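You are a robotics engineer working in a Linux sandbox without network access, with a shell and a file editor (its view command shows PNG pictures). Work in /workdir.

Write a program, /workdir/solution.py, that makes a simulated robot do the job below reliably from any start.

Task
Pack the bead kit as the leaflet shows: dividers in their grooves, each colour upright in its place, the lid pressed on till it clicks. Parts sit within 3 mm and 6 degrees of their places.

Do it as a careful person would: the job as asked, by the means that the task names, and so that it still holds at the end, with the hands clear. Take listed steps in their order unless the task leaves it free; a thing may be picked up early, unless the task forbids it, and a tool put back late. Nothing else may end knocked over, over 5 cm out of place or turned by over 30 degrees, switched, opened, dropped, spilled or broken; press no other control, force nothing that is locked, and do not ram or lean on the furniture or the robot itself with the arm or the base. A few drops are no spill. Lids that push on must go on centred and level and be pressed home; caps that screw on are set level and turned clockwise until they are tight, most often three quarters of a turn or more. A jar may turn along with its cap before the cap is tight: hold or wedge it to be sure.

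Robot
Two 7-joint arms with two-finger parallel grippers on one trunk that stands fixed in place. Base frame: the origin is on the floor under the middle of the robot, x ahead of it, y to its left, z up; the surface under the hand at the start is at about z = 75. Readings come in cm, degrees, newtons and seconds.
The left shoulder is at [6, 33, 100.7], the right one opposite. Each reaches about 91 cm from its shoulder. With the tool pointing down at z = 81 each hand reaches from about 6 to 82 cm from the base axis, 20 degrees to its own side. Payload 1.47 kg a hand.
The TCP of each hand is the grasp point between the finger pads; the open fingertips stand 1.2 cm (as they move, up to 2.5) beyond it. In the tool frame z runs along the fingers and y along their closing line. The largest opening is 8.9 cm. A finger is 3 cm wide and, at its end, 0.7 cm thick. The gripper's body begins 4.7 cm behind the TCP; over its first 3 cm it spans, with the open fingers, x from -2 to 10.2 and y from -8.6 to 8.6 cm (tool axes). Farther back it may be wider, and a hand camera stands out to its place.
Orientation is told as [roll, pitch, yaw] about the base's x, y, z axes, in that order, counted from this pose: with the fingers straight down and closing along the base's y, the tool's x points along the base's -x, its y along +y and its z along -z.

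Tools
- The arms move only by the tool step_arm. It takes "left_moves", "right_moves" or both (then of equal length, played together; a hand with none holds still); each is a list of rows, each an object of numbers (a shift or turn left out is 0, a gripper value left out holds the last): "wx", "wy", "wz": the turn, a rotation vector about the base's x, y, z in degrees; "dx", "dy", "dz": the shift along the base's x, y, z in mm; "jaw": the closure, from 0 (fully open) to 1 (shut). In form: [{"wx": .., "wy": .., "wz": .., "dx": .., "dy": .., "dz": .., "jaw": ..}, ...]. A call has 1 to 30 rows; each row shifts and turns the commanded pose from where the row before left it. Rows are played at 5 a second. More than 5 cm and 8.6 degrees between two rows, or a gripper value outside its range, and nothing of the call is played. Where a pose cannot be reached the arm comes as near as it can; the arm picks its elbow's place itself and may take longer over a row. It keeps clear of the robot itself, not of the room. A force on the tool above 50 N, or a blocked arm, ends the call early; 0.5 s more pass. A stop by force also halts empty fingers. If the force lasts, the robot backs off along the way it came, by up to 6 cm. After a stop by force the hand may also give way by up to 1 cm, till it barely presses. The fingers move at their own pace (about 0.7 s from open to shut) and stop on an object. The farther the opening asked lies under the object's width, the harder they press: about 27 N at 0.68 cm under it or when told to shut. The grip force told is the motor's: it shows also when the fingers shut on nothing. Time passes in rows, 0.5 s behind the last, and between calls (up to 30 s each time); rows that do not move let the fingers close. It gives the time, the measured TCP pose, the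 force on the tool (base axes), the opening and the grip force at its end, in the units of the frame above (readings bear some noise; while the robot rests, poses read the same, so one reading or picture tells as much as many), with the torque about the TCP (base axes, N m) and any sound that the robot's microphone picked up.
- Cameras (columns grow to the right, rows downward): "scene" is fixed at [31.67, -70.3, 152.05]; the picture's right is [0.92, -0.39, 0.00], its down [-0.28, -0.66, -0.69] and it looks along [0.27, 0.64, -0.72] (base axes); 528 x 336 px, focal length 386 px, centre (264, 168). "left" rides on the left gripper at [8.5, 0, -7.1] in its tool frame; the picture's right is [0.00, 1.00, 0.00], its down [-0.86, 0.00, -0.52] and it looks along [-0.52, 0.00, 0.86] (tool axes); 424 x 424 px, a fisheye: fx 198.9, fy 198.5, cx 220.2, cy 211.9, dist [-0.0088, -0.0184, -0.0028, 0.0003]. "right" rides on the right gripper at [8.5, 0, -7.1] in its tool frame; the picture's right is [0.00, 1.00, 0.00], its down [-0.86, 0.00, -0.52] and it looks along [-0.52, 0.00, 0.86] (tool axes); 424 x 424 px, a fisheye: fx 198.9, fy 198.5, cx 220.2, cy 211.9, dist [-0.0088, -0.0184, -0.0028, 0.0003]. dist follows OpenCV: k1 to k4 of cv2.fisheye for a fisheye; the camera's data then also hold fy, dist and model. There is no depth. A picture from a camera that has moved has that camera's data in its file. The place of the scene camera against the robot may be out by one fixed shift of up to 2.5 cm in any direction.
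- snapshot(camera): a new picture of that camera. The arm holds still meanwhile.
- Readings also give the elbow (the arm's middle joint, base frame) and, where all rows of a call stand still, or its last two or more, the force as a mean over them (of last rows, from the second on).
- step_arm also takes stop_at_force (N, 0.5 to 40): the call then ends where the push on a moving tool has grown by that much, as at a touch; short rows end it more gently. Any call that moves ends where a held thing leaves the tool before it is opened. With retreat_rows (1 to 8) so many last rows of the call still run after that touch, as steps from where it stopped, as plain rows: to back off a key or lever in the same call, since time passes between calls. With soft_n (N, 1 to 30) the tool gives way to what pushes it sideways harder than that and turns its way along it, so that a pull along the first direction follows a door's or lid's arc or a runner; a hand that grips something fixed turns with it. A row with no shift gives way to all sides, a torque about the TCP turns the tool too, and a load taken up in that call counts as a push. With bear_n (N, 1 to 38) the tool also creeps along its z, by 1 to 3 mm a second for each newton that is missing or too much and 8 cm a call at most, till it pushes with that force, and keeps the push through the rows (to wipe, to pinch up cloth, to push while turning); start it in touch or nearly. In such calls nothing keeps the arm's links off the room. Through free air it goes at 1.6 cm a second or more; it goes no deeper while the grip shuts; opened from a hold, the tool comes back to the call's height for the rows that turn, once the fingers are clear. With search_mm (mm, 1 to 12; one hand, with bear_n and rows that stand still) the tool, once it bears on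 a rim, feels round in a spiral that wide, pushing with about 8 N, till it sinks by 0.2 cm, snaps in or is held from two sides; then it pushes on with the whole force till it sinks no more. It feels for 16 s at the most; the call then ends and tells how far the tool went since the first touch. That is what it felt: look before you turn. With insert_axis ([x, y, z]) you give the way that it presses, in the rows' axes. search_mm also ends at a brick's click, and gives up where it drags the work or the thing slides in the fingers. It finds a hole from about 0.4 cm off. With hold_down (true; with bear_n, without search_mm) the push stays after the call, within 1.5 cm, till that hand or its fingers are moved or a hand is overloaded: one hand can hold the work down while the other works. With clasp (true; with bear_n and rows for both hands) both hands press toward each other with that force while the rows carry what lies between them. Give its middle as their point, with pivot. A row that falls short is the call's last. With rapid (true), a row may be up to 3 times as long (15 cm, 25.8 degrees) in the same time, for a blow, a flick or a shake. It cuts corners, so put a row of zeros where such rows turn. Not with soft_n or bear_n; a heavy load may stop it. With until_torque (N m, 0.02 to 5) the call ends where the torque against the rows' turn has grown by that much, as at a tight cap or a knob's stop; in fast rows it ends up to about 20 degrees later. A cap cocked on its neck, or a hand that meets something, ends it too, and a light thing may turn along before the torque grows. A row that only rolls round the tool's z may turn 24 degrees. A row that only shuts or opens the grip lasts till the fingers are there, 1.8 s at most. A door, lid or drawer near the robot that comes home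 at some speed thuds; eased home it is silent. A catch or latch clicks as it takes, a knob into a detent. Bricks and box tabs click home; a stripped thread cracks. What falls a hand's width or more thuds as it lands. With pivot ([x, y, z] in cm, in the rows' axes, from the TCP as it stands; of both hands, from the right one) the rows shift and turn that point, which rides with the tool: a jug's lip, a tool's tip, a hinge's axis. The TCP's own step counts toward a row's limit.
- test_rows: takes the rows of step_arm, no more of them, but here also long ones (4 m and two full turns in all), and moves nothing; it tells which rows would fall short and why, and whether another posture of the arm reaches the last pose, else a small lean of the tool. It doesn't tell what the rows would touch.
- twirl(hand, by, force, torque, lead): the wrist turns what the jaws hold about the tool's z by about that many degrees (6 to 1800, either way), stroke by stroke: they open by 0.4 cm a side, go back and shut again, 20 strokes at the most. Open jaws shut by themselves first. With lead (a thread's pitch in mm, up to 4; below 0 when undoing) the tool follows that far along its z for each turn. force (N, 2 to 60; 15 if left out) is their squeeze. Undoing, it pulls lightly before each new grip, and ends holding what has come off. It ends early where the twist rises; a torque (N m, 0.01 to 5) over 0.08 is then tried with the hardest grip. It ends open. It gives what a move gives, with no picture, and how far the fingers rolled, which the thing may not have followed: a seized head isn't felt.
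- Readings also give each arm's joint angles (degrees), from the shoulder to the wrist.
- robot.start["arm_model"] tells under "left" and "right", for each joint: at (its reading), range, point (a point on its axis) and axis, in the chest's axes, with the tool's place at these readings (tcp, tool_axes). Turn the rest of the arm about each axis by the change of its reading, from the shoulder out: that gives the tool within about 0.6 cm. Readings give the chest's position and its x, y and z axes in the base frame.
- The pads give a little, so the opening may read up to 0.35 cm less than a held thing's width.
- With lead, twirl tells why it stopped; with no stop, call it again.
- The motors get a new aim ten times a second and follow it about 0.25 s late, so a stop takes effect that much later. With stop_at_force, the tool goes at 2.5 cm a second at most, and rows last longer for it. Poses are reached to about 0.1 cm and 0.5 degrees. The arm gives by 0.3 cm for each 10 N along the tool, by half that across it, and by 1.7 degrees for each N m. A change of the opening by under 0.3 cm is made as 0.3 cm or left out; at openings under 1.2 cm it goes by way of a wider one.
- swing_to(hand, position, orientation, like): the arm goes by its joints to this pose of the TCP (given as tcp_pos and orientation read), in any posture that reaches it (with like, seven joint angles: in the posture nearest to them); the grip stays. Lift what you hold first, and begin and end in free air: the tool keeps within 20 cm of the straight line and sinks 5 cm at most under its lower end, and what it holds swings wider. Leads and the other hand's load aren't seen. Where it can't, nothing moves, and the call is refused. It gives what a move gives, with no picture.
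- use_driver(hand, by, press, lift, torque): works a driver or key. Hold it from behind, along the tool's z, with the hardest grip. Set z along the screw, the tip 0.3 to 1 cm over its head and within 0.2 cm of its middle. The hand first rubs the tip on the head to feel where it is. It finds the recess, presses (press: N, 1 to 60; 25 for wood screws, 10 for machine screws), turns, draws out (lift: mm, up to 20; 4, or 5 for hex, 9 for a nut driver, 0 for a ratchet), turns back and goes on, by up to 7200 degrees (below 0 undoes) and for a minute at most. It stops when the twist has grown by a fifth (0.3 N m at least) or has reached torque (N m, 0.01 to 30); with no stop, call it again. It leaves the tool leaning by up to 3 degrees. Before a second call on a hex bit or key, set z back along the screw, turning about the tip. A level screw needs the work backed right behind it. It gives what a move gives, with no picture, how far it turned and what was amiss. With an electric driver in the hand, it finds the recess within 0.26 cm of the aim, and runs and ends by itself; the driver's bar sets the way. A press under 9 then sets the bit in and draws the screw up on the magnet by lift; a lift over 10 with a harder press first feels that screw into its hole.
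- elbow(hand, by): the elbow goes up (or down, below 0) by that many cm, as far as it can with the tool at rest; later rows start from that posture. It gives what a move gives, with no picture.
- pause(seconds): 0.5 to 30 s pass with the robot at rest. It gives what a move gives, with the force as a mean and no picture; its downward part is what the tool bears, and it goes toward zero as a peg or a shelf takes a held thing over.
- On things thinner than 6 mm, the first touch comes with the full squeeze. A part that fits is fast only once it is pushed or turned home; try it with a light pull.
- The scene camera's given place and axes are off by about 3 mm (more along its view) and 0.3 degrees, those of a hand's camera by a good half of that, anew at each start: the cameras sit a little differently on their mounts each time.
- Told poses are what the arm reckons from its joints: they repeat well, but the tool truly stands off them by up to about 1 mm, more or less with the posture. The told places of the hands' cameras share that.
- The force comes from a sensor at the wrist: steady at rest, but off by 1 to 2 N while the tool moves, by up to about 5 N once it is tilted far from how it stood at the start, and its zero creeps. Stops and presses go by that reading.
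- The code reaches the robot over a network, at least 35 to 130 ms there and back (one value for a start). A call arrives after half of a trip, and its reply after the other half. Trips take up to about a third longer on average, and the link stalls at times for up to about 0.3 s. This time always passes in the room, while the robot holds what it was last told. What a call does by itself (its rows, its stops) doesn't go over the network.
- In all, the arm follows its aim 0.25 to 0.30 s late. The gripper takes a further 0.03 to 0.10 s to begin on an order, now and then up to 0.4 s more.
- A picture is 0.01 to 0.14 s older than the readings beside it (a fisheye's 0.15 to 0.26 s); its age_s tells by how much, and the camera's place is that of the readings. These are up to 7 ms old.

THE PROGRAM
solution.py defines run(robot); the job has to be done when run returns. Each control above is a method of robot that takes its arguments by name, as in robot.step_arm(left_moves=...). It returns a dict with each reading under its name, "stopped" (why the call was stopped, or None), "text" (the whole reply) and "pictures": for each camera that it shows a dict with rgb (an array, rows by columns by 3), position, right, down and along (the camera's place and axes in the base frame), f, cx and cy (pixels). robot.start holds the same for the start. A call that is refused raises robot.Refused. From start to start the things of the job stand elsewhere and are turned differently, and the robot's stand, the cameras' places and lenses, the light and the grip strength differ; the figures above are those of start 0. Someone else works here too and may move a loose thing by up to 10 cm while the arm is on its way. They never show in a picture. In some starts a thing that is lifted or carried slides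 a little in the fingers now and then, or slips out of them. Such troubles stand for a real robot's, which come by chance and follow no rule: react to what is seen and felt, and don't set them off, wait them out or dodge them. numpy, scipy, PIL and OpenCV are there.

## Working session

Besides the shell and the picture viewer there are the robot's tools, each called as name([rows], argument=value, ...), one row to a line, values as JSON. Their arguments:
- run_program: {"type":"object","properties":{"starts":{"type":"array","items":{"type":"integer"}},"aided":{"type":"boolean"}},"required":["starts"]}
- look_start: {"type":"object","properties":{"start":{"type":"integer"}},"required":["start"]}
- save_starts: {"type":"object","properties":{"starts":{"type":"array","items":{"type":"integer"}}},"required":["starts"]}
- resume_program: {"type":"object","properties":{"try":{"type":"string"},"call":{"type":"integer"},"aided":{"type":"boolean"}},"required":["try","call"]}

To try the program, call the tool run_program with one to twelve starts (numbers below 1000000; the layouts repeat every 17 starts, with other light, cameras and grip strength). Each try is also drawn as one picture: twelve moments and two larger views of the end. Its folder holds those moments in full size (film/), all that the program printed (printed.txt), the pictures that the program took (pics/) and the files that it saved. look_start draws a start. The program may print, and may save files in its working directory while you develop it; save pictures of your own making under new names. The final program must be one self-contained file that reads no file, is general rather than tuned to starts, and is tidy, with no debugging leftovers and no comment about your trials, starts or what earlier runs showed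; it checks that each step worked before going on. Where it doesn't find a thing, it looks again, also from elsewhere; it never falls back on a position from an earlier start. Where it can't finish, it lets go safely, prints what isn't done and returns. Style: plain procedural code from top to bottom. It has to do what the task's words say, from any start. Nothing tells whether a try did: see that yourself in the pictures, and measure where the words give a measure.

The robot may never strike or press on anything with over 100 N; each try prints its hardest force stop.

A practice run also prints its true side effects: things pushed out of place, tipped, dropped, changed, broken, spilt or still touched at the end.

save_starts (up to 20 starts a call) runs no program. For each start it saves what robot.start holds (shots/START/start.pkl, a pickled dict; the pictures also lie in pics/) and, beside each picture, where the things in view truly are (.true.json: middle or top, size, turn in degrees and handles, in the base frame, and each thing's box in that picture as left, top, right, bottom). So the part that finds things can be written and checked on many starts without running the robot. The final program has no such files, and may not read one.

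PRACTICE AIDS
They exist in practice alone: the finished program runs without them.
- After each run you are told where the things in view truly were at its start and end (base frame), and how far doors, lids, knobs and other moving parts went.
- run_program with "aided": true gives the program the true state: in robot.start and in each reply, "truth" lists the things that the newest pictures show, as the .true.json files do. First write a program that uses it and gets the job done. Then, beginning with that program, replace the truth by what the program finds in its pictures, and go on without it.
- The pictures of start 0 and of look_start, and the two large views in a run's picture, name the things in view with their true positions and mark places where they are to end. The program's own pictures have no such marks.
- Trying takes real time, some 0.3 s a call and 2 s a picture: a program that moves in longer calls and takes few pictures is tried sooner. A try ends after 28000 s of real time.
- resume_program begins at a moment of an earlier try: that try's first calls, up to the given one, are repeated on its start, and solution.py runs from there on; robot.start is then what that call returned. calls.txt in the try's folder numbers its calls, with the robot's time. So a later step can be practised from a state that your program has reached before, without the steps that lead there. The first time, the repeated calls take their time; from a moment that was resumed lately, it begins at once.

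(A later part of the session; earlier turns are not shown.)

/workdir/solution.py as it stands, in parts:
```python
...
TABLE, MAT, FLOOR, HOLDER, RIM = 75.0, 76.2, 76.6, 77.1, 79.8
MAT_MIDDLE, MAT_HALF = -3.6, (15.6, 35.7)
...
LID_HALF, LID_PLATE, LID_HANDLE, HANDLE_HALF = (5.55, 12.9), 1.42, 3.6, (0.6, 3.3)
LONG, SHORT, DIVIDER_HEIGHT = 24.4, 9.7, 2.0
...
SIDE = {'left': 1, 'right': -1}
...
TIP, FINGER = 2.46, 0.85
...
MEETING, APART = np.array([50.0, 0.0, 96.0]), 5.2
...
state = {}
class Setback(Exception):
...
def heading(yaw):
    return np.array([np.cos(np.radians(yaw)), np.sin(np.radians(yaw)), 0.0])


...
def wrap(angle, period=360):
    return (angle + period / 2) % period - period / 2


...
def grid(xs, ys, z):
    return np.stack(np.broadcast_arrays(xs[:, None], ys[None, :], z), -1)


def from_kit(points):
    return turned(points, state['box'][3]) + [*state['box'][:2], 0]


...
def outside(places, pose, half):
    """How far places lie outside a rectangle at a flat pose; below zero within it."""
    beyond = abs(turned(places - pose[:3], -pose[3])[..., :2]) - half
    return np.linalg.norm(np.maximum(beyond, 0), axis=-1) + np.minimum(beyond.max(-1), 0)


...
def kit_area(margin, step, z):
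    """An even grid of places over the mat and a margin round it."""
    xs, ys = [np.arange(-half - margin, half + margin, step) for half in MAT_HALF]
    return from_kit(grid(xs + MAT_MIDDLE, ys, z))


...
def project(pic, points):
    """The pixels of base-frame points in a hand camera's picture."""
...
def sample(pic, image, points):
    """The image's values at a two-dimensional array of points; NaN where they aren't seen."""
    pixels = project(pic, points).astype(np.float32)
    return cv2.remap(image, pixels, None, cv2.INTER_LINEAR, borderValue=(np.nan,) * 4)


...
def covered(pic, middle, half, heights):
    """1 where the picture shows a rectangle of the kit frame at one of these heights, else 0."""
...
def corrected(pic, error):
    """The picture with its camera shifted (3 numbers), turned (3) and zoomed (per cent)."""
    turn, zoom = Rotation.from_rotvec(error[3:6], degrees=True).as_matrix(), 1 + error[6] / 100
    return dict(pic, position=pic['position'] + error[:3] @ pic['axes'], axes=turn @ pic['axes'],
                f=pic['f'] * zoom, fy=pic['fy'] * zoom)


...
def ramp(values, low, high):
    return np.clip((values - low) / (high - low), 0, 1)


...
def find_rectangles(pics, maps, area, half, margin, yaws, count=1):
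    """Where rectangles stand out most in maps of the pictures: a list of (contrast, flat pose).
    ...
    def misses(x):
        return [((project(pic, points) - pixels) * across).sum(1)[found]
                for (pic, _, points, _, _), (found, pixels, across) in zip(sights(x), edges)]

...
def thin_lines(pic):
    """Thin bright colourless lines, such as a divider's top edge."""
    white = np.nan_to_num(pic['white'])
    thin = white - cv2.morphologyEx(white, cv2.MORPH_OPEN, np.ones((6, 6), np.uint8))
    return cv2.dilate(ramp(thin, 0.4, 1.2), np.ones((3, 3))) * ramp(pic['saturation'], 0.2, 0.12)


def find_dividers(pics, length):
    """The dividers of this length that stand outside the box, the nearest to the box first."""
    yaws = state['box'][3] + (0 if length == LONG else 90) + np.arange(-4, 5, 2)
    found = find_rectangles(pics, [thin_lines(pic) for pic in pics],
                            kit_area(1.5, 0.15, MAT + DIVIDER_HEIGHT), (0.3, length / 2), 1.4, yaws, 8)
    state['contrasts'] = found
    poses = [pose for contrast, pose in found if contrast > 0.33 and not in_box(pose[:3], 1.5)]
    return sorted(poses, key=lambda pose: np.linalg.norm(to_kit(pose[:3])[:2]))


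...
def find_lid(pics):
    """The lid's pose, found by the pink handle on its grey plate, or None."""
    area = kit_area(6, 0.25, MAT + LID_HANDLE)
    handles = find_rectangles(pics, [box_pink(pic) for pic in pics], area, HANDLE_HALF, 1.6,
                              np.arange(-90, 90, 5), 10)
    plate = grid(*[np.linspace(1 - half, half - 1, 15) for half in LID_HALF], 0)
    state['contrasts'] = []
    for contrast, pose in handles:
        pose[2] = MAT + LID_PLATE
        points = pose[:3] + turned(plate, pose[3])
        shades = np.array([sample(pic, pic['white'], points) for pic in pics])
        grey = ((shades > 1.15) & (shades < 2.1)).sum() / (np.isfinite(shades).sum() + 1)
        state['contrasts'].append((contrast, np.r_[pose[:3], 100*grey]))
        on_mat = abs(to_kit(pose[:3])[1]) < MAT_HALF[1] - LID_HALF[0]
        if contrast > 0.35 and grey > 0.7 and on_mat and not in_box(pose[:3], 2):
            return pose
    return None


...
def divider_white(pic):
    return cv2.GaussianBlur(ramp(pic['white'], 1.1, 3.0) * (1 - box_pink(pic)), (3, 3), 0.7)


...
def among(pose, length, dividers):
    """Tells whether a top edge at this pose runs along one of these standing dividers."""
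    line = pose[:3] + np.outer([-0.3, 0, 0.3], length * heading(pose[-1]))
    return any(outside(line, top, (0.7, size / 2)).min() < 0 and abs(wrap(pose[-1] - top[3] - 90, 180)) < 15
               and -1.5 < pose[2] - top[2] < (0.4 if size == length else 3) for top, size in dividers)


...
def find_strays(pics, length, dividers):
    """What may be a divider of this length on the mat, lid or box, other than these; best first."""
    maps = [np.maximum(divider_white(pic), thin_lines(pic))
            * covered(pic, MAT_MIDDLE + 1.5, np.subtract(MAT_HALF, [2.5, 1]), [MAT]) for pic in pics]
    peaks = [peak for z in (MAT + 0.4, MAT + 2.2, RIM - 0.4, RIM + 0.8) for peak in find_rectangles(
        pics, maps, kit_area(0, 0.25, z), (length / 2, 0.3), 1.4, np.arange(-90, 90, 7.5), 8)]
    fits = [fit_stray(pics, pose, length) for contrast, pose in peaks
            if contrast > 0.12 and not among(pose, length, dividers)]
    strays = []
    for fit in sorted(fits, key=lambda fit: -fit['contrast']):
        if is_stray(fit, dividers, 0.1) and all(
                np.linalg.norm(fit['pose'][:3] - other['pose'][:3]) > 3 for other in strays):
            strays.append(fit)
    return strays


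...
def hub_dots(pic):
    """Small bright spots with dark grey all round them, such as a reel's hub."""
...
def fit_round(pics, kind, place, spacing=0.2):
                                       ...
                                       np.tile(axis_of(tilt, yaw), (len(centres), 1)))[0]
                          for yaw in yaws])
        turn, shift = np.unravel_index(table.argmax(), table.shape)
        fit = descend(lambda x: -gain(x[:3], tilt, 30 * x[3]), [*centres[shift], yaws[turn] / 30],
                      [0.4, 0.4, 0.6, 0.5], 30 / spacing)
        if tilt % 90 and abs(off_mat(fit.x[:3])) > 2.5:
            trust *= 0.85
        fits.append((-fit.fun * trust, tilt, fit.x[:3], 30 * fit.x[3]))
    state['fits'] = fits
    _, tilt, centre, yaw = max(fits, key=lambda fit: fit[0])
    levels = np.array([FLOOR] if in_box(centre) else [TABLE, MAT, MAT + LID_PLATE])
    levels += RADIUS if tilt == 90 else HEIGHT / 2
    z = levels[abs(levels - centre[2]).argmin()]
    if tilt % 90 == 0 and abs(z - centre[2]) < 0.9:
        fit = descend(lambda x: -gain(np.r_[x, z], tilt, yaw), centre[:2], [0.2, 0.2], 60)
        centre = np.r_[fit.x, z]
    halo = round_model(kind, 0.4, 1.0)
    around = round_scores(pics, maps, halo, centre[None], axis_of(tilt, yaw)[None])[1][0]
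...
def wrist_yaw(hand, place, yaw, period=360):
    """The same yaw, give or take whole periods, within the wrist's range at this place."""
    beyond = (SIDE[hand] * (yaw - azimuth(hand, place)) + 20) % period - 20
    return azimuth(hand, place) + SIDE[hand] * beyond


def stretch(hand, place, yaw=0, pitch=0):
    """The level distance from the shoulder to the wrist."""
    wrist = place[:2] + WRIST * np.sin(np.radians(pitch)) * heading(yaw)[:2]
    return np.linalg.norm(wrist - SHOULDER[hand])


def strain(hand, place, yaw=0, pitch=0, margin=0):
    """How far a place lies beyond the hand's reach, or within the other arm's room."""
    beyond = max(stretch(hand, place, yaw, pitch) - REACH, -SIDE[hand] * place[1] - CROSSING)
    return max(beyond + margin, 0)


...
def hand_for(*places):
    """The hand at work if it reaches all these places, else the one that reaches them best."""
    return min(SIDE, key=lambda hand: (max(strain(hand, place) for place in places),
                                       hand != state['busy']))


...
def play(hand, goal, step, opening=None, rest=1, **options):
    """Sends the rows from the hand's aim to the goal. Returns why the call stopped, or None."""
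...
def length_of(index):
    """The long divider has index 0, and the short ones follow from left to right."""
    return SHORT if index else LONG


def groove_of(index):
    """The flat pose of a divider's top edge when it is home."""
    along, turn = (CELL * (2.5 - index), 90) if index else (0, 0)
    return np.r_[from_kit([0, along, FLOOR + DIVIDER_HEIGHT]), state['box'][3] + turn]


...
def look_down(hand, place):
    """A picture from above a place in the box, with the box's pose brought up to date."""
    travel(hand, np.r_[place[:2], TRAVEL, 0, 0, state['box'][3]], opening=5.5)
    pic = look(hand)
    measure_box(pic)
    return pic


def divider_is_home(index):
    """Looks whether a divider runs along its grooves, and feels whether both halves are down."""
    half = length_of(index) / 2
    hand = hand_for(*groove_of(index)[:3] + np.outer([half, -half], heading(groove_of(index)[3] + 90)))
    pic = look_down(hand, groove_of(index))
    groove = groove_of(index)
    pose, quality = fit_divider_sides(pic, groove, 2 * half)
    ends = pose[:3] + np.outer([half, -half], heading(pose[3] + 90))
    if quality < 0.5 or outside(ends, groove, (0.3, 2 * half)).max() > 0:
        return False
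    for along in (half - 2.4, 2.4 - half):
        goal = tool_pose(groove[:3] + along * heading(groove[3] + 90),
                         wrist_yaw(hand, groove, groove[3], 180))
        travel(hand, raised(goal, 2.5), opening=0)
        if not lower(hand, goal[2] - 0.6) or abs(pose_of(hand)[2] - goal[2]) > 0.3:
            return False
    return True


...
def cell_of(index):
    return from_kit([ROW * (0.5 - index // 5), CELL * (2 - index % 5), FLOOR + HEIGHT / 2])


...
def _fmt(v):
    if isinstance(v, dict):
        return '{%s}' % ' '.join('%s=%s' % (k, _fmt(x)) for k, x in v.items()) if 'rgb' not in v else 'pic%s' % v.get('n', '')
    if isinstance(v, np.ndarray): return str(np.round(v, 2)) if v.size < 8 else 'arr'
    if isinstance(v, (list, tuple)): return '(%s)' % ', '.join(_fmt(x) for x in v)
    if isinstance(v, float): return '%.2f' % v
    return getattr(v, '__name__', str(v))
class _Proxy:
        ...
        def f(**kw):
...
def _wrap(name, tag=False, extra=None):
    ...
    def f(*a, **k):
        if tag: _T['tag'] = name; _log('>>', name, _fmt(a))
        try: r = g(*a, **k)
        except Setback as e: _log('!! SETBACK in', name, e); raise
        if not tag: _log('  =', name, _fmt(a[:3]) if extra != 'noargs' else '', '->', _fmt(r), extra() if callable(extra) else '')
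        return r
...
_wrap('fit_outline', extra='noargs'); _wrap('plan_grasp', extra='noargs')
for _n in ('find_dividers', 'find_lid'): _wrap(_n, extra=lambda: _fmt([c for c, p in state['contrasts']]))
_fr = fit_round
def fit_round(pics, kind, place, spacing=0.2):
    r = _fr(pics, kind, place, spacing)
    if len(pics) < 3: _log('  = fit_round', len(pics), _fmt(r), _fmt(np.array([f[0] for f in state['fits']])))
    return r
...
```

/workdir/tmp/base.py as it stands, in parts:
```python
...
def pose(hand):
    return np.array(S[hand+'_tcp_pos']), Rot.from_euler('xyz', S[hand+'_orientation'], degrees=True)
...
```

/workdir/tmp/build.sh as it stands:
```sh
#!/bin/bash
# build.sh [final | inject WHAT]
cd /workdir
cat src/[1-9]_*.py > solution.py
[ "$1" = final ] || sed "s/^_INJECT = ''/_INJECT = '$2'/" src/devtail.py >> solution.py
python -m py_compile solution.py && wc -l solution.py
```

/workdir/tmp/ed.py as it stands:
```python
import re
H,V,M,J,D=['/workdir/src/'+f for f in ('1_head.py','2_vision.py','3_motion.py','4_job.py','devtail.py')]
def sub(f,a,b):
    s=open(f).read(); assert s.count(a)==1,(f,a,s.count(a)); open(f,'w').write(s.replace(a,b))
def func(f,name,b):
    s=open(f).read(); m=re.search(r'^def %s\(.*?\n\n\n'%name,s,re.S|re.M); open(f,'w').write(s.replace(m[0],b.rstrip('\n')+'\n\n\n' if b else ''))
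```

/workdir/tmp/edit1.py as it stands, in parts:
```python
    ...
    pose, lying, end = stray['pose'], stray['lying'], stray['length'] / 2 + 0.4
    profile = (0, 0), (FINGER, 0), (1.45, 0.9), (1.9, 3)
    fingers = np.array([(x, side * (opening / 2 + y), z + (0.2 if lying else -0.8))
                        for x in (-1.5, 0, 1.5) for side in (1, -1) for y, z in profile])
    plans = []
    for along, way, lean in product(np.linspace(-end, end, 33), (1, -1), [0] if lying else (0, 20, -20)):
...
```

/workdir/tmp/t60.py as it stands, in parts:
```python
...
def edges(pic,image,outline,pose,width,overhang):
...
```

```bash
cd /workdir; cp -r src src_v5; cat > tmp/p1.py <<'X'
import sys; sys.path.insert(0,'tmp')
from ed import *
sub(V,"    state['contrasts'] = found\n","")
sub(V,"    state['contrasts'] = []\n","")
sub(V,"        state['contrasts'].append((contrast, np.r_[pose[:3], 100*grey]))\n","")
sub(V,"    state['fits'] = fits\n","")
sub(D,"_wrap(_n, extra=lambda: _fmt([c for c, p in state['contrasts']]))","_wrap(_n, extra='noargs')")
sub(D,", _fmt(np.array([f[0] for f in state['fits']])))",")")
X
python tmp/p1.py; tmp/build.sh final; python -m pyflakes solution.py 2>&1 | head; awk 'length>100{print FNR": "length": "$0}' solution.py
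```

```text
1564 solution.py
python3.13: No module named pyflakes
176: 106:     pic = corrected(dict(raw, tool=tool, axes=np.array([raw['right'], raw['down'], raw['along']])), error)
260: 106:     profile = sample(pic, image, points[:, None] + steps[:, None] * (normals / density[:, None])[:, None])
321: 101:             across = along[:, ::-1] * [1, -1] / (np.linalg.norm(along, axis=1, keepdims=True) + 1e-9)
322: 102:             edges.append((found, project(pic, points + normals * (shift / density)[:, None]), across))
323: 110:         x = least_squares(lambda x: np.concatenate(misses(x) + [x / doubt]), x, loss='soft_l1', f_scale=0.7).x
338: 103:                             kit_area(1.5, 0.15, MAT + DIVIDER_HEIGHT), (0.3, length / 2), 1.4, yaws, 8)
371: 105:     peaks = [find_rectangles(pics, maps, from_kit(grid(*[np.arange(-20, 15, 0.25)] * 2, z)), HANDLE_HALF,
413: 108:     return any(outside(line, top, (0.7, size / 2)).min() < 0 and abs(wrap(pose[-1] - top[3] - 90, 180)) < 15
414: 102:                and -1.5 < pose[2] - top[2] < (0.4 if size == length else 3) for top, size in dividers)
418: 104:     return fit['contrast'] > least and (fit['lying'] or not among(fit['pose'], fit['length'], dividers))
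424: 101:             * covered(pic, MAT_MIDDLE + 1.5, np.subtract(MAT_HALF, [2.5, 1]), [MAT]) for pic in pics]
492: 101:         level, hubs = ramp(pic['value'] + 2 * np.minimum(saturation, 0.15), 1.2, 1.65), hub_dots(pic)
493: 103:         table = [1 - covered(pic, MAT_MIDDLE, np.add(MAT_HALF, doubt), [MAT]) for doubt in (0.8, -0.5)]
609: 103:         peaks = find_rectangles(pics, [image[..., 3] for image in maps], kit_area(13, 0.25, MAT + 2.5),
684: 103:     rows = [dict(zip(('dx', 'dy', 'dz', 'wx', 'wy', 'wz'), map(float, (*way[:3] * 10 / count, *turn))))
813: 105:         play(hand, state['aim'][hand] + np.r_[way[:2], np.zeros(4)], max(np.linalg.norm(way) / 26, 0.06),
983: 104:             plans.append((20 * far + abs(pitch) + stretch(hand, centre) / 100, hand, yaw, pitch, shift))
1050: 103:     hand = hand_for(*groove_of(index)[:3] + np.outer([half, -half], heading(groove_of(index)[3] + 90)))
1086: 105:     return np.array([(x, side * (opening / 2 + y), z - depth) for x in (-1.5, 0, 1.5) for side in (1, -1)
1106: 103:             cost = (abs(along + APART / 2 * lying) / 4 - place[2] - 4 * min(room, 0.4) + abs(lean) / 25
1147: 101:     """The other hand takes by its faces the divider that this one holds by its edges. Returns it."""
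1264: 102:     """How far places in or outside the box are from whatever stands as high, but the thing at own."""
1268: 108:     gaps += [(outside(places, pose, (0.7, length / 2 - 0.7)), MAT + 0.8) for pose, length in state['racks']]
1284: 101:     strains = [max(36 - stretch(hand, place), 0) + sum(strain(one, place, margin=2) for one in hands)
1382: 102:         yaw, tilt = wrist_yaw(hand, place, yaw + outward + 180 - thing['yaw']), max(thing['tilt'], 90)
1435: 103:         able = [one for one in SIDE if strain(one, cell_of(index)) + strain(one, thing['centre']) == 0]
1555: 101:     steps += [('check of cell %d' % (n + 1), check_round, n) for n in (9, 4, 3, 8, 7, 2, 1, 6, 5, 0)]
```

```bash
cd /workdir; cat > tmp/p1.py <<'X'
import sys; sys.path.insert(0,'tmp')
from ed import *
sub(V,"""    pic = corrected(dict(raw, tool=tool, axes=np.array([raw['right'], raw['down'], raw['along']])), error)
""","""    axes = np.array([raw['right'], raw['down'], raw['along']])
    pic = corrected(dict(raw, tool=tool, axes=axes), error)
""")
sub(V,"""    profile = sample(pic, image, points[:, None] + steps[:, None] * (normals / density[:, None])[:, None])
""","""    lines = points[:, None] + steps[:, None] * (normals / density[:, None])[:, None]
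    profile = sample(pic, image, lines)
""")
sub(V,"""            across = along[:, ::-1] * [1, -1] / (np.linalg.norm(along, axis=1, keepdims=True) + 1e-9)
            edges.append((found, project(pic, points + normals * (shift / density)[:, None]), across))
        x = least_squares(lambda x: np.concatenate(misses(x) + [x / doubt]), x, loss='soft_l1', f_scale=0.7).x
""","""            along /= np.linalg.norm(along, axis=1, keepdims=True) + 1e-9
            pixels = project(pic, points + normals * (shift / density)[:, None])
            edges.append((found, pixels, along[:, ::-1] * [1, -1]))
        x = least_squares(lambda x: np.concatenate(misses(x) + [x / doubt]), x,
                          loss='soft_l1', f_scale=0.7).x
""")
sub(V,"""    found = find_rectangles(pics, [thin_lines(pic) for pic in pics],
                            kit_area(1.5, 0.15, MAT + DIVIDER_HEIGHT), (0.3, length / 2), 1.4, yaws, 8)
""","""    maps, area = [thin_lines(pic) for pic in pics], kit_area(1.5, 0.15, MAT + DIVIDER_HEIGHT)
    found = find_rectangles(pics, maps, area, (0.3, length / 2), 1.4, yaws, 8)
""")
sub(V,"""    peaks = [find_rectangles(pics, maps, from_kit(grid(*[np.arange(-20, 15, 0.25)] * 2, z)), HANDLE_HALF,
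                             1.6, state['box'][3] + np.arange(-30, 31, 5))[0]
""","""    span, yaws = np.arange(-20, 15, 0.25), state['box'][3] + np.arange(-30, 31, 5)
    peaks = [find_rectangles(pics, maps, from_kit(grid(span, span, z)), HANDLE_HALF, 1.6, yaws)[0]
""")
sub(V,"""    return any(outside(line, top, (0.7, size / 2)).min() < 0 and abs(wrap(pose[-1] - top[3] - 90, 180)) < 15
               and -1.5 < pose[2] - top[2] < (0.4 if size == length else 3) for top, size in dividers)
""","""    return any(outside(line, top, (0.7, size / 2)).min() < 0
               and abs(wrap(pose[-1] - top[3] - 90, 180)) < 15
               and -1.5 < pose[2] - top[2] < (0.4 if size == length else 3)
               for top, size in dividers)
""")
sub(V,"""    return fit['contrast'] > least and (fit['lying'] or not among(fit['pose'], fit['length'], dividers))
""","""    known = not fit['lying'] and among(fit['pose'], fit['length'], dividers)
    return fit['contrast'] > least and not known
""")
sub(V,"""    maps = [np.maximum(divider_white(pic), thin_lines(pic))
            * covered(pic, MAT_MIDDLE + 1.5, np.subtract(MAT_HALF, [2.5, 1]), [MAT]) for pic in pics]
""","""    maps = [covered(pic, MAT_MIDDLE + 1.5, np.subtract(MAT_HALF, [2.5, 1]), [MAT])
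            * np.maximum(divider_white(pic), thin_lines(pic)) for pic in pics]
""")
sub(V,"""        level, hubs = ramp(pic['value'] + 2 * np.minimum(saturation, 0.15), 1.2, 1.65), hub_dots(pic)
        table = [1 - covered(pic, MAT_MIDDLE, np.add(MAT_HALF, doubt), [MAT]) for doubt in (0.8, -0.5)]
""","""        level = ramp(pic['value'] + 2 * np.minimum(saturation, 0.15), 1.2, 1.65)
        hubs = hub_dots(pic)
        table = [1 - covered(pic, MAT_MIDDLE, np.add(MAT_HALF, doubt), [MAT])
                 for doubt in (0.8, -0.5)]
""")
sub(V,"""        peaks = find_rectangles(pics, [image[..., 3] for image in maps], kit_area(13, 0.25, MAT + 2.5),
                                (0.9, 0.9), 2.0, [0], 6)
""","""        hubs = [image[..., 3] for image in maps]
        peaks = find_rectangles(pics, hubs, kit_area(13, 0.25, MAT + 2.5), (0.9, 0.9), 2.0, [0], 6)
""")
sub(M,"""    rows = [dict(zip(('dx', 'dy', 'dz', 'wx', 'wy', 'wz'), map(float, (*way[:3] * 10 / count, *turn))))
""","""    shift = way[:3] * 10 / count
    rows = [dict(zip(('dx', 'dy', 'dz', 'wx', 'wy', 'wz'), map(float, (*shift, *turn))))
""")
sub(M,"""        play(hand, state['aim'][hand] + np.r_[way[:2], np.zeros(4)], max(np.linalg.norm(way) / 26, 0.06),
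             rest=3, bear_n=2.5)
""","""        goal = state['aim'][hand] + np.r_[way[:2], np.zeros(4)]
        play(hand, goal, max(np.linalg.norm(way) / 26, 0.06), rest=3, bear_n=2.5)
""")
sub(J,"""            plans.append((20 * far + abs(pitch) + stretch(hand, centre) / 100, hand, yaw, pitch, shift))
""","""            cost = 20 * far + abs(pitch) + stretch(hand, centre) / 100
            plans.append((cost, hand, yaw, pitch, shift))
""")
sub(J,"""    half = length_of(index) / 2
    hand = hand_for(*groove_of(index)[:3] + np.outer([half, -half], heading(groove_of(index)[3] + 90)))
    pic = look_down(hand, groove_of(index))
""","""    half, groove = length_of(index) / 2, groove_of(index)
    hand = hand_for(*groove[:3] + np.outer([half, -half], heading(groove[3] + 90)))
    pic = look_down(hand, groove)
""")
sub(J,"""    return np.array([(x, side * (opening / 2 + y), z - depth) for x in (-1.5, 0, 1.5) for side in (1, -1)
                     for y, z in ((0, 0), (FINGER, 0), (1.45, 0.9), (1.9, 3))])
""","""    profile = (0, 0), (FINGER, 0), (1.45, 0.9), (1.9, 3)
    return np.array([(x, side * (opening / 2 + y), z - depth)
                     for x, side, (y, z) in product((-1.5, 0, 1.5), (1, -1), profile)])
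""")
sub(J,"""            cost = (abs(along + APART / 2 * lying) / 4 - place[2] - 4 * min(room, 0.4) + abs(lean) / 25
                    + 3 * strain(hand, place, yaw, goal[4]) + stretch(hand, place) / 50
                    + abs(SIDE[hand] * yaw - 35) / 300 - 3 * handy)
""","""            cost = (abs(along + APART / 2 * lying) / 4 - place[2] - 4 * min(room, 0.4)
                    + abs(lean) / 25 + 3 * strain(hand, place, yaw, goal[4]) - 3 * handy
                    + stretch(hand, place) / 50 + abs(SIDE[hand] * yaw - 35) / 300)
""")
sub(J,'''"""The other hand takes by its faces the divider that this one holds by its edges. Returns it."""''','''"""Passes a divider held by its edges to the other hand, by its faces. Returns that hand."""''')
sub(J,'''"""How far places in or outside the box are from whatever stands as high, but the thing at own."""''','''"""How far places are from whatever stands as high, apart from the thing at own."""''')
sub(J,"""    gaps += [(outside(places, pose, (0.7, length / 2 - 0.7)), MAT + 0.8) for pose, length in state['racks']]
""","""    gaps += [(outside(places, pose, (0.7, length / 2 - 0.7)), MAT + 0.8)
             for pose, length in state['racks']]
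""")
sub(J,"""    strains = [max(36 - stretch(hand, place), 0) + sum(strain(one, place, margin=2) for one in hands)
               for place in places]
""","""    strains = [sum(strain(one, place, margin=2) for one in hands)
               + max(36 - stretch(hand, place), 0) for place in places]
""")
sub(J,"""        yaw, tilt = wrist_yaw(hand, place, yaw + outward + 180 - thing['yaw']), max(thing['tilt'], 90)
""","""        yaw = wrist_yaw(hand, place, yaw + outward + 180 - thing['yaw'])
        tilt = max(thing['tilt'], 90)
""")
sub(J,"""        able = [one for one in SIDE if strain(one, cell_of(index)) + strain(one, thing['centre']) == 0]
""","""        able = [one for one in SIDE
                if strain(one, cell_of(index)) + strain(one, thing['centre']) == 0]
""")
sub(J,"""    steps += [('check of cell %d' % (n + 1), check_round, n) for n in (9, 4, 3, 8, 7, 2, 1, 6, 5, 0)]
""","""    steps += [('check of cell %d' % (n + 1), check_round, n)
              for n in (9, 4, 3, 8, 7, 2, 1, 6, 5, 0)]
""")
X
python tmp/p1.py; tmp/build.sh final;  awk 'length>100{print FNR": "length": "$0}' solution.py
cat > tmp/unused.py <<'X'
import ast,re,builtins
s=open('/workdir/solution.py').read(); t=ast.parse(s)
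names=[n.name for n in t.body if isinstance(n,ast.FunctionDef)]
for n in t.body:
    if isinstance(n,ast.Assign):
        for x in ast.walk(n.targets[0]):
            if isinstance(x,ast.Name): names.append(x.id)
    if isinstance(n,(ast.Import,ast.ImportFrom)): names+= [a.asname or a.name for a in n.names]
for n in names:
    if len(re.findall(r'\b%s\b'%n,s))<2: print('unused',n)
for f in ast.walk(t):
    if isinstance(f,ast.FunctionDef):
        st={x.id for x in ast.walk(f) if isinstance(x,ast.Name) and isinstance(x.ctx,ast.Store)}|{a.arg for a in f.args.args}
        ld={x.id for x in ast.walk(f) if isinstance(x,ast.Name) and isinstance(x.ctx,ast.Load)}
        if st-ld-{'_'}: print(f.name,'unused local',st-ld-{'_'})
        inner={a.arg for g in ast.walk(f) if isinstance(g,(ast.Lambda,ast.FunctionDef)) for a in g.args.args}|{g.name for g in ast.walk(f) if isinstance(g,(ast.FunctionDef,ast.ExceptHandler))}
        und=ld-st-inner-set(names)-set(dir(builtins))
        if und and f in t.body: print(f.name,'undefined',und)
X
python tmp/unused.py
```

```text
1580 solution.py
unused run
call undefined {'arguments', 'Setback'}
hand_for undefined {'places'}
play undefined {'Setback', 'options'}
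move undefined {'Setback'}
wiggle undefined {'Setback'}
grip undefined {'Setback'}
carrying_pose undefined {'Setback'}
let_go undefined {'Setback'}
measure_box undefined {'Setback'}
calibrate undefined {'Setback'}
search undefined {'Setback'}
get_ready undefined {'Setback'}
pick_divider undefined {'Setback'}
insert_divider undefined {'Setback'}
grip_stray undefined {'Setback'}
set_on_lid undefined {'Setback'}
recover_divider undefined {'Setback'}
put_divider undefined {'Setback'}
grasp_round undefined {'Setback'}
pick_round undefined {'Setback'}
centre_in_cell undefined {'Setback'}
put_round undefined {'Setback'}
check_round undefined {'Setback'}
pick_lid undefined {'Setback'}
press_lid undefined {'Setback'}
put_lid undefined {'Setback'}
attempt undefined {'arguments', 'Setback'}
```

```bash
cd /workdir; tmp/build.sh; cat tmp/res.py; cat tmp/t37.py | head -40
```

```text
1682 solution.py
# res.py pattern : summary of setbacks per run
import sys,glob,re
for d in sorted(glob.glob('/workdir/runs/'+sys.argv[1]+'_*')):
    try: L=open(d+'/log.txt').read()
    except FileNotFoundError: L=''
    print(d.split('/')[-1], 'nudges',L.count('= nudge'),'wiggles',L.count('>> wiggle'),'|',open(d+'/printed.txt').read().replace('\n',' | ')[:int(sys.argv[2]) if len(sys.argv)>2 else 400])
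import re,glob,sys,numpy as np
np.set_printoptions(suppress=True,precision=2,linewidth=200)
F=[];B=[];LAST=[]
for d in sorted(glob.glob('/workdir/runs/'+sys.argv[1]+'_*')):
    L=open(d+'/log.txt').read().split('\n'); fresh=False; last={}; boxes=[]
    for i,l in enumerate(L):
        m=re.match(r'>> stand_in_cell \((\w+), (\d+)',l)
        if m: fresh=True; hand=m[1]; rel=None
        m=re.match(r'>> centre_in_cell \((\d+)',l)
        if m:
            idx=int(m[1])
            if fresh: rel=np.array(re.search(r'\[([^\]]*)\]',L[i-2])[1].split(','),float)
        m=re.search(r'= fit_top \(pic\d+, (\w+), \[([^\]]*)\]\) -> \(\[([^\]]*)\], ([\d.]+)',l)
        if m:
            a=np.array(m[2].split(),float); b=np.array(m[3].split(),float); last[idx]=(b-a)[:2]
            if fresh: F.append([idx,hand=='left',*(b-a)[:2],*(rel-a)[:2]]); fresh=False
    LAST+=list(last.values())
F=np.array(F); LAST=np.array(LAST)
for i in range(10): f=F[F[:,0]==i]; print(i,len(f),'miss',f[:,2:4].mean(0),f[:,2:4].std(0),'tcp-cell',f[:,4:6].mean(0),f[:,4:6].std(0))
for h in (0,1): f=F[F[:,1]==h]; print('hand',h,len(f),f[:,2:].mean(0),f[:,2:].std(0))
print('final',LAST.mean(0),LAST.std(0),np.sort(np.linalg.norm(LAST,axis=1))[-8:])
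```

run_program(starts=[74,75,76,77,78,79,80,81], aided=true)

```text
start 74: the program ran to its end; ended at 922 s after 616 calls; force stops 0; side effects: none; picture: runs/044_start74/film.png
truly, at the start (base frame, cm): long divider middle [58.5, 10.0, 77.2], turned -90.0 degrees; short divider middle [52.0, 28.5, 77.2], turned 0.0 degrees; short divider middle [52.0, 32.5, 77.2], turned 0.0 degrees; short divider middle [52.0, 36.5, 77.2], turned 0.0 degrees; short divider middle [52.0, 40.5, 77.2], turned 0.0 degrees; pony bead pack middle [44.0, -27.9, 76.5], turned -51.0 degrees; pony bead pack middle [61.1, 43.7, 77.7], turned -71.0 degrees; pony bead pack middle [50.9, -8.7, 77.7], turned -112.0 degrees; pony bead pack middle [29.7, 35.1, 77.7], turned -69.0 degrees; elastic cord reel middle [54.1, -24.7, 77.7], turned 103.0 degrees; elastic cord reel middle [42.6, 43.6, 77.7], turned 122.0 degrees; pony bead pack middle [33.3, 43.3, 77.7], turned 125.0 degrees; pony bead pack middle [41.6, -6.7, 77.7], turned -54.0 degrees; pony bead pack middle [41.8, -18.3, 77.7], turned -45.0 degrees; pony bead pack middle [60.8, -13.9, 77.7], turned -153.0 degrees; bead kit lid middle [35.8, 10.0, 78.0], turned -90.0 degrees
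truly, at the end (base frame, cm): long divider middle [49.1, 9.9, 77.6], turned -90.0 degrees; short divider middle [49.1, 17.3, 77.6], turned 0.0 degrees; short divider middle [49.1, 12.4, 77.6], turned 0.0 degrees; short divider middle [49.1, 7.5, 77.6], turned 0.0 degrees; short divider middle [49.1, 2.6, 77.6], turned 0.0 degrees; pony bead pack middle [51.5, 19.8, 78.1], turned 11.0 degrees; pony bead pack middle [51.5, 14.9, 78.1], turned -121.0 degrees; pony bead pack middle [51.5, 9.9, 78.1], turned -101.0 degrees; pony bead pack middle [51.6, 5.0, 78.1], turned -110.0 degrees; elastic cord reel middle [51.5, 0.1, 78.1], turned 132.0 degrees; elastic cord reel middle [46.7, 19.9, 78.1], turned 72.0 degrees; pony bead pack middle [46.6, 15.0, 78.1], turned 64.0 degrees; pony bead pack middle [46.8, 10.0, 78.1], turned -54.0 degrees; pony bead pack middle [46.7, 5.0, 78.1], turned -34.0 degrees; pony bead pack middle [46.6, 0.1, 78.1], turned -141.0 degrees; bead kit lid middle [49.1, 9.9, 80.4], turned -90.0 degrees
cell 10 (teal): it is not where it was.
The kit is packed and its lid has clicked.
elbow 33.5 time 922 pics 109 lift 0.02 0.05

start 75: the program ran to its end; ended at 996 s after 655 calls; force stops 0; side effects: none; picture: runs/044_start75/film.png
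truly, at the start (base frame, cm): long divider middle [63.5, 0.0, 77.2], turned -90.0 degrees; short divider middle [57.0, 18.5, 77.2], turned 0.0 degrees; short divider middle [57.0, 22.5, 77.2], turned 0.0 degrees; short divider middle [57.0, 26.5, 77.2], turned 0.0 degrees; short divider middle [57.0, 30.5, 77.2], turned 0.0 degrees; pony bead pack middle [47.3, -32.6, 77.7], turned 147.0 degrees; pony bead pack middle [39.4, 16.4, 77.7], turned 16.0 degrees; pony bead pack middle [59.4, -19.9, 77.7], turned 149.0 degrees; pony bead pack middle [36.4, 21.7, 77.7], turned -161.0 degrees; elastic cord reel middle [41.0, -27.3, 77.7], turned 66.0 degrees; elastic cord reel middle [37.5, 33.1, 77.7], turned -111.0 degrees; pony bead pack middle [70.1, 30.3, 76.6], turned -95.0 degrees; pony bead pack middle [50.7, -16.4, 77.7], turned -52.0 degrees; pony bead pack middle [61.8, -33.5, 77.7], turned -154.0 degrees; pony bead pack middle [66.3, -15.5, 77.7], turned -105.0 degrees; bead kit lid middle [40.8, 0.0, 78.0], turned -90.0 degrees
truly, at the end (base frame, cm): long divider middle [54.0, 0.0, 77.6], turned -90.0 degrees; short divider middle [54.0, 7.4, 77.6], turned 0.0 degrees; short divider middle [54.1, 2.5, 77.6], turned 0.0 degrees; short divider middle [54.1, -2.4, 77.6], turned 0.0 degrees; short divider middle [54.1, -7.3, 77.6], turned 0.0 degrees; pony bead pack middle [56.5, 9.9, 78.1], turned 176.0 degrees; pony bead pack middle [56.5, 5.0, 78.1], turned 6.0 degrees; pony bead pack middle [56.5, 0.1, 78.1], turned 169.0 degrees; pony bead pack middle [56.5, -4.9, 78.1], turned -168.0 degrees; elastic cord reel middle [56.5, -9.6, 78.1], turned 97.0 degrees; elastic cord reel middle [51.6, 9.9, 78.1], turned -148.0 degrees; pony bead pack middle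 [51.5, 4.9, 78.1], turned 134.0 degrees; pony bead pack middle [51.5, 0.0, 78.1], turned -52.0 degrees; pony bead pack middle [51.6, -4.9, 78.1], turned -125.0 degrees; pony bead pack middle [51.6, -9.7, 78.1], turned -83.0 degrees; bead kit lid middle [54.0, 0.0, 80.4], turned -90.0 degrees
short divider 1: it slipped out of the fingers.
cell 9 (blue): the fingers missed it.
The kit is packed and its lid has clicked.
elbow 37.2 time 996 pics 122 lift 0.04 0.03

start 76: the program ran to its end; ended at 960 s after 665 calls; force stops 0; side effects: none; picture: runs/044_start76/film.png
truly, at the start (base frame, cm): long divider middle [68.5, 5.0, 77.2], turned -90.0 degrees; short divider middle [62.0, 23.5, 77.2], turned 0.0 degrees; short divider middle [62.0, 27.5, 77.2], turned 0.0 degrees; short divider middle [62.0, 31.5, 77.2], turned 0.0 degrees; short divider middle [62.0, 35.5, 77.2], turned 0.0 degrees; pony bead pack middle [67.4, -30.0, 77.7], turned -136.0 degrees; pony bead pack middle [58.0, 44.9, 76.6], turned 2.0 degrees; pony bead pack middle [63.8, -15.4, 77.7], turned 170.0 degrees; pony bead pack middle [49.6, 44.7, 76.6], turned 177.0 degrees; elastic cord reel middle [48.0, -19.2, 77.7], turned -93.0 degrees; elastic cord reel middle [45.9, 29.4, 77.7], turned -56.0 degrees; pony bead pack middle [35.9, 20.8, 76.6], turned 95.0 degrees; pony bead pack middle [56.5, -14.1, 77.7], turned 171.0 degrees; pony bead pack middle [59.0, -22.3, 77.7], turned -74.0 degrees; pony bead pack middle [67.3, -22.0, 77.7], turned 96.0 degrees; bead kit lid middle [45.8, 5.0, 78.0], turned -90.0 degrees
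truly, at the end (base frame, cm): long divider middle [59.1, 5.0, 77.6], turned -90.0 degrees; short divider middle [59.1, 12.3, 77.6], turned 0.0 degrees; short divider middle [59.1, 7.4, 77.6], turned 0.0 degrees; short divider middle [59.1, 2.5, 77.6], turned 0.0 degrees; short divider middle [59.1, -2.4, 77.6], turned 0.0 degrees; pony bead pack middle [61.6, 14.8, 78.1], turned -93.0 degrees; pony bead pack middle [61.7, 9.9, 78.1], turned 104.0 degrees; pony bead pack middle [61.6, 5.0, 78.1], turned -169.0 degrees; pony bead pack middle [61.6, 0.1, 78.1], turned 36.0 degrees; elastic cord reel middle [61.6, -4.8, 78.1], turned -74.0 degrees; elastic cord reel middle [56.6, 14.7, 78.1], turned -86.0 degrees; pony bead pack middle [56.6, 9.9, 78.1], turned -169.0 degrees; pony bead pack middle [56.7, 5.1, 78.1], turned -178.0 degrees; pony bead pack middle [56.7, 0.1, 78.1], turned -54.0 degrees; pony bead pack middle [56.7, -4.8, 78.1], turned 125.0 degrees; bead kit lid middle [59.1, 5.0, 80.4], turned -90.0 degrees
The kit is packed and its lid has clicked.
elbow 35.1 time 960 pics 105 lift 0.01 0.03

start 77: the program ran to its end; ended at 853 s after 579 calls; force stops 0; side effects: none; picture: runs/044_start77/film.png
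truly, at the start (base frame, cm): long divider middle [58.5, 0.0, 77.2], turned -90.0 degrees; short divider middle [52.0, 18.5, 77.2], turned 0.0 degrees; short divider middle [52.0, 22.5, 77.2], turned 0.0 degrees; short divider middle [52.0, 26.5, 77.2], turned 0.0 degrees; short divider middle [52.0, 30.5, 77.2], turned 0.0 degrees; pony bead pack middle [55.5, -35.1, 77.7], turned 95.0 degrees; pony bead pack middle [36.2, 28.0, 77.7], turned -74.0 degrees; pony bead pack middle [46.9, -18.8, 77.7], turned 173.0 degrees; pony bead pack middle [32.7, 34.0, 77.7], turned 62.0 degrees; elastic cord reel middle [40.5, -27.1, 77.7], turned -149.0 degrees; elastic cord reel middle [30.4, 20.6, 77.7], turned -18.0 degrees; pony bead pack middle [57.6, 34.8, 77.7], turned 51.0 degrees; pony bead pack middle [42.0, -18.5, 77.7], turned -90.0 degrees; pony bead pack middle [36.4, -21.2, 77.7], turned -19.0 degrees; pony bead pack middle [63.8, -29.1, 76.5], turned 115.0 degrees; bead kit lid middle [35.8, 0.0, 78.0], turned -90.0 degrees
truly, at the end (base frame, cm): long divider middle [49.1, -0.1, 77.6], turned -90.0 degrees; short divider middle [49.1, 7.3, 77.6], turned 0.0 degrees; short divider middle [49.1, 2.4, 77.6], turned 0.0 degrees; short divider middle [49.1, -2.5, 77.6], turned 0.0 degrees; short divider middle [49.1, -7.4, 77.6], turned 0.0 degrees; pony bead pack middle [51.6, 9.9, 78.1], turned 135.0 degrees; pony bead pack middle [51.6, 4.9, 78.1], turned -103.0 degrees; pony bead pack middle [51.6, 0.0, 78.1], turned -168.0 degrees; pony bead pack middle [51.7, -4.9, 78.1], turned 22.0 degrees; elastic cord reel middle [51.5, -9.9, 78.1], turned -122.0 degrees; elastic cord reel middle [46.7, 9.8, 78.1], turned -31.0 degrees; pony bead pack middle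 [46.6, 4.8, 78.1], turned 11.0 degrees; pony bead pack middle [46.7, 0.0, 78.1], turned -80.0 degrees; pony bead pack middle [46.7, -4.9, 78.1], turned -9.0 degrees; pony bead pack middle [46.7, -9.8, 78.1], turned 146.0 degrees; bead kit lid middle [49.1, 0.0, 80.4], turned -90.0 degrees
The kit is packed and its lid has clicked.
elbow 36.3 time 853 pics 97 lift -0.03 0.03

start 78: the program ran to its end; ended at 746 s after 512 calls; force stops 0; side effects: none; picture: runs/044_start78/film.png
truly, at the start (base frame, cm): long divider middle [63.5, -10.0, 77.2], turned -90.0 degrees; short divider middle [57.0, 8.5, 77.2], turned 0.0 degrees; short divider middle [57.0, 12.5, 77.2], turned 0.0 degrees; short divider middle [57.0, 16.5, 77.2], turned 0.0 degrees; short divider middle [57.0, 20.5, 77.2], turned 0.0 degrees; pony bead pack middle [64.0, -44.3, 77.7], turned 124.0 degrees; pony bead pack middle [45.2, 22.5, 77.7], turned 112.0 degrees; pony bead pack middle [56.9, -28.6, 77.7], turned 7.0 degrees; pony bead pack middle [60.5, 25.1, 77.7], turned -6.0 degrees; elastic cord reel middle [37.5, -31.4, 77.7], turned -129.0 degrees; elastic cord reel middle [36.0, 17.0, 77.7], turned -1.0 degrees; pony bead pack middle [54.0, 28.4, 76.5], turned -71.0 degrees; pony bead pack middle [52.0, -29.1, 77.7], turned -81.0 degrees; pony bead pack middle [44.3, -42.7, 77.7], turned 53.0 degrees; pony bead pack middle [65.4, -25.5, 77.7], turned 13.0 degrees; bead kit lid middle [40.8, -10.0, 78.0], turned -90.0 degrees
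truly, at the end (base frame, cm): long divider middle [54.1, -10.1, 77.6], turned -90.0 degrees; short divider middle [54.1, -2.7, 77.6], turned 0.0 degrees; short divider middle [54.1, -7.6, 77.6], turned 0.0 degrees; short divider middle [54.1, -12.5, 77.6], turned 0.0 degrees; short divider middle [54.1, -17.4, 77.6], turned 0.0 degrees; pony bead pack middle [56.6, -0.2, 78.1], turned 171.0 degrees; pony bead pack middle [56.6, -5.1, 78.1], turned 92.0 degrees; pony bead pack middle [56.5, -10.0, 78.1], turned 28.0 degrees; pony bead pack middle [56.7, -14.9, 78.1], turned -36.0 degrees; elastic cord reel middle [56.5, -19.8, 78.1], turned -100.0 degrees; elastic cord reel middle [51.6, -0.2, 78.1], turned -11.0 degrees; pony bead pack middle [51.7, -5.2, 78.1], turned -101.0 degrees; pony bead pack middle [51.7, -10.1, 78.1], turned -52.0 degrees; pony bead pack middle [51.7, -15.0, 78.1], turned 102.0 degrees; pony bead pack middle [51.7, -19.8, 78.1], turned 42.0 degrees; bead kit lid middle [54.1, -10.0, 80.4], turned -90.0 degrees
The kit is packed and its lid has clicked.
elbow 44.0 time 746 pics 89 lift 0.01 0.05

start 79: the program ran to its end; ended at 1014 s after 703 calls; force stops 0; side effects: none; picture: runs/044_start79/film.png
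truly, at the start (base frame, cm): long divider middle [73.5, 10.0, 77.2], turned -90.0 degrees; short divider middle [67.0, 28.5, 77.2], turned 0.0 degrees; short divider middle [67.0, 32.5, 77.2], turned 0.0 degrees; short divider middle [67.0, 36.5, 77.2], turned 0.0 degrees; short divider middle [67.0, 40.5, 77.2], turned 0.0 degrees; pony bead pack middle [75.7, -21.5, 77.7], turned 10.0 degrees; pony bead pack middle [62.2, 45.9, 77.7], turned -127.0 degrees; pony bead pack middle [50.3, -8.7, 77.7], turned 17.0 degrees; pony bead pack middle [45.7, 28.2, 77.7], turned -128.0 degrees; elastic cord reel middle [59.1, -23.5, 77.7], turned 123.0 degrees; elastic cord reel middle [57.0, 40.1, 77.7], turned 163.0 degrees; pony bead pack middle [75.8, 43.1, 77.7], turned 68.0 degrees; pony bead pack middle [62.2, -8.4, 77.7], turned 28.0 degrees; pony bead pack middle [48.4, -19.0, 77.7], turned 174.0 degrees; pony bead pack middle [75.2, -11.2, 77.7], turned 90.0 degrees; bead kit lid middle [47.4, 9.9, 78.0], turned -88.0 degrees
truly, at the end (base frame, cm): long divider middle [64.1, 10.0, 77.6], turned -90.0 degrees; short divider middle [64.1, 17.4, 77.6], turned 0.0 degrees; short divider middle [64.1, 12.4, 77.6], turned 0.0 degrees; short divider middle [64.1, 7.6, 77.6], turned 0.0 degrees; short divider middle [64.1, 2.7, 77.6], turned 0.0 degrees; pony bead pack middle [66.6, 19.7, 78.1], turned 34.0 degrees; pony bead pack middle [66.7, 15.0, 78.1], turned -176.0 degrees; pony bead pack middle [66.6, 10.1, 78.1], turned 28.0 degrees; pony bead pack middle [66.7, 5.0, 78.1], turned -157.0 degrees; elastic cord reel middle [66.6, 0.2, 78.1], turned 145.0 degrees; elastic cord reel middle [61.7, 19.9, 78.1], turned 123.0 degrees; pony bead pack middle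 [61.6, 15.0, 78.1], turned 25.0 degrees; pony bead pack middle [61.6, 10.0, 78.1], turned 29.0 degrees; pony bead pack middle [61.7, 5.1, 78.1], turned -165.0 degrees; pony bead pack middle [61.6, 0.3, 78.1], turned 115.0 degrees; bead kit lid middle [64.1, 10.0, 80.4], turned -90.0 degrees
short divider 2: it slipped out of the fingers.
short divider 4: it slipped out of the fingers.
cell 7 (pink): it slipped out of the fingers.
lid: the lid is not where it was.
The kit is packed and its lid has clicked.
elbow 32.0 time 1014 pics 140 lift 0.04 0.04

start 80: the program ran to its end; ended at 845 s after 591 calls; force stops 0; side effects: none; picture: runs/044_start80/film.png
truly, at the start (base frame, cm): long divider middle [73.5, -10.0, 77.2], turned -90.0 degrees; short divider middle [67.0, 8.5, 77.2], turned 0.0 degrees; short divider middle [67.0, 12.5, 77.2], turned 0.0 degrees; short divider middle [67.0, 16.5, 77.2], turned 0.0 degrees; short divider middle [67.0, 20.5, 77.2], turned 0.0 degrees; pony bead pack middle [72.2, -44.0, 77.7], turned 55.0 degrees; pony bead pack middle [55.0, 10.8, 77.7], turned -100.0 degrees; pony bead pack middle [70.5, -28.5, 77.7], turned -90.0 degrees; pony bead pack middle [47.1, 18.8, 77.7], turned -84.0 degrees; elastic cord reel middle [53.6, -42.7, 77.7], turned -77.0 degrees; elastic cord reel middle [61.9, 25.6, 77.7], turned 124.0 degrees; pony bead pack middle [54.7, 25.1, 77.7], turned -98.0 degrees; pony bead pack middle [59.1, -26.7, 77.7], turned 162.0 degrees; pony bead pack middle [50.3, -32.6, 77.7], turned 39.0 degrees; pony bead pack middle [71.0, -37.2, 77.7], turned 101.0 degrees; bead kit lid middle [50.8, -10.0, 78.0], turned -90.0 degrees
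truly, at the end (base frame, cm): long divider middle [64.1, -10.0, 77.6], turned -90.0 degrees; short divider middle [64.1, -2.6, 77.6], turned 0.0 degrees; short divider middle [64.1, -7.5, 77.6], turned 0.0 degrees; short divider middle [64.1, -12.4, 77.6], turned 0.0 degrees; short divider middle [64.1, -17.3, 77.6], turned 0.0 degrees; pony bead pack middle [66.6, -0.1, 78.1], turned 97.0 degrees; pony bead pack middle [66.5, -4.9, 78.1], turned -109.0 degrees; pony bead pack middle [66.6, -9.9, 78.1], turned -59.0 degrees; pony bead pack middle [66.7, -14.8, 78.1], turned -108.0 degrees; elastic cord reel middle [66.6, -19.8, 78.1], turned -28.0 degrees; elastic cord reel middle [61.5, -0.1, 78.1], turned 95.0 degrees; pony bead pack middle [61.6, -4.9, 78.1], turned -128.0 degrees; pony bead pack middle [61.7, -9.9, 78.1], turned 171.0 degrees; pony bead pack middle [61.6, -14.8, 78.1], turned 69.0 degrees; pony bead pack middle [61.6, -19.7, 78.1], turned 145.0 degrees; bead kit lid middle [64.1, -10.0, 80.4], turned -90.0 degrees
short divider 1: it slipped out of the fingers.
The kit is packed and its lid has clicked.
elbow 43.9 time 845 pics 106 lift 0.03 -0.08

start 81: the program ran to its end; ended at 955 s after 640 calls; force stops 0; side effects: none; picture: runs/044_start81/film.png
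truly, at the start (base frame, cm): long divider middle [63.5, 0.0, 77.2], turned -90.0 degrees; short divider middle [57.0, 18.5, 77.2], turned 0.0 degrees; short divider middle [57.0, 22.5, 77.2], turned 0.0 degrees; short divider middle [57.0, 26.5, 77.2], turned 0.0 degrees; short divider middle [57.0, 30.5, 77.2], turned 0.0 degrees; pony bead pack middle [61.2, -34.6, 77.7], turned -8.0 degrees; pony bead pack middle [41.0, 30.9, 77.7], turned -107.0 degrees; pony bead pack middle [62.5, -18.8, 77.7], turned 13.0 degrees; pony bead pack middle [39.3, 18.9, 77.7], turned 75.0 degrees; elastic cord reel middle [46.0, -35.5, 77.7], turned -33.0 degrees; elastic cord reel middle [49.3, 34.5, 77.7], turned 162.0 degrees; pony bead pack middle [64.0, 34.4, 77.7], turned 152.0 degrees; pony bead pack middle [51.0, -17.2, 77.7], turned 51.0 degrees; pony bead pack middle [70.0, -29.8, 76.6], turned 92.0 degrees; pony bead pack middle [59.7, -28.7, 77.7], turned -75.0 degrees; bead kit lid middle [40.8, 0.0, 78.0], turned -90.0 degrees
truly, at the end (base frame, cm): long divider middle [54.1, 0.0, 77.6], turned -90.0 degrees; short divider middle [54.1, 7.4, 77.6], turned 0.0 degrees; short divider middle [54.1, 2.5, 77.6], turned 0.0 degrees; short divider middle [54.1, -2.4, 77.6], turned 0.0 degrees; short divider middle [54.1, -7.3, 77.6], turned 0.0 degrees; pony bead pack middle [56.5, 9.8, 78.1], turned 34.0 degrees; pony bead pack middle [56.6, 5.0, 78.1], turned -138.0 degrees; pony bead pack middle [56.7, 0.1, 78.1], turned 33.0 degrees; pony bead pack middle [56.6, -4.8, 78.1], turned 64.0 degrees; elastic cord reel middle [56.5, -9.7, 78.1], turned 10.0 degrees; elastic cord reel middle [51.6, 9.8, 78.1], turned 151.0 degrees; pony bead pack middle [51.7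, 5.1, 78.1], turned 111.0 degrees; pony bead pack middle [51.7, 0.1, 78.1], turned 72.0 degrees; pony bead pack middle [51.6, -4.9, 78.1], turned 180.0 degrees; pony bead pack middle [51.7, -9.7, 78.1], turned -45.0 degrees; bead kit lid middle [54.1, 0.1, 80.4], turned -90.0 degrees
long divider: the divider does not go into its grooves.
The kit is packed and its lid has clicked.
elbow 35.7 time 955 pics 111 lift 0.05 0.04
```

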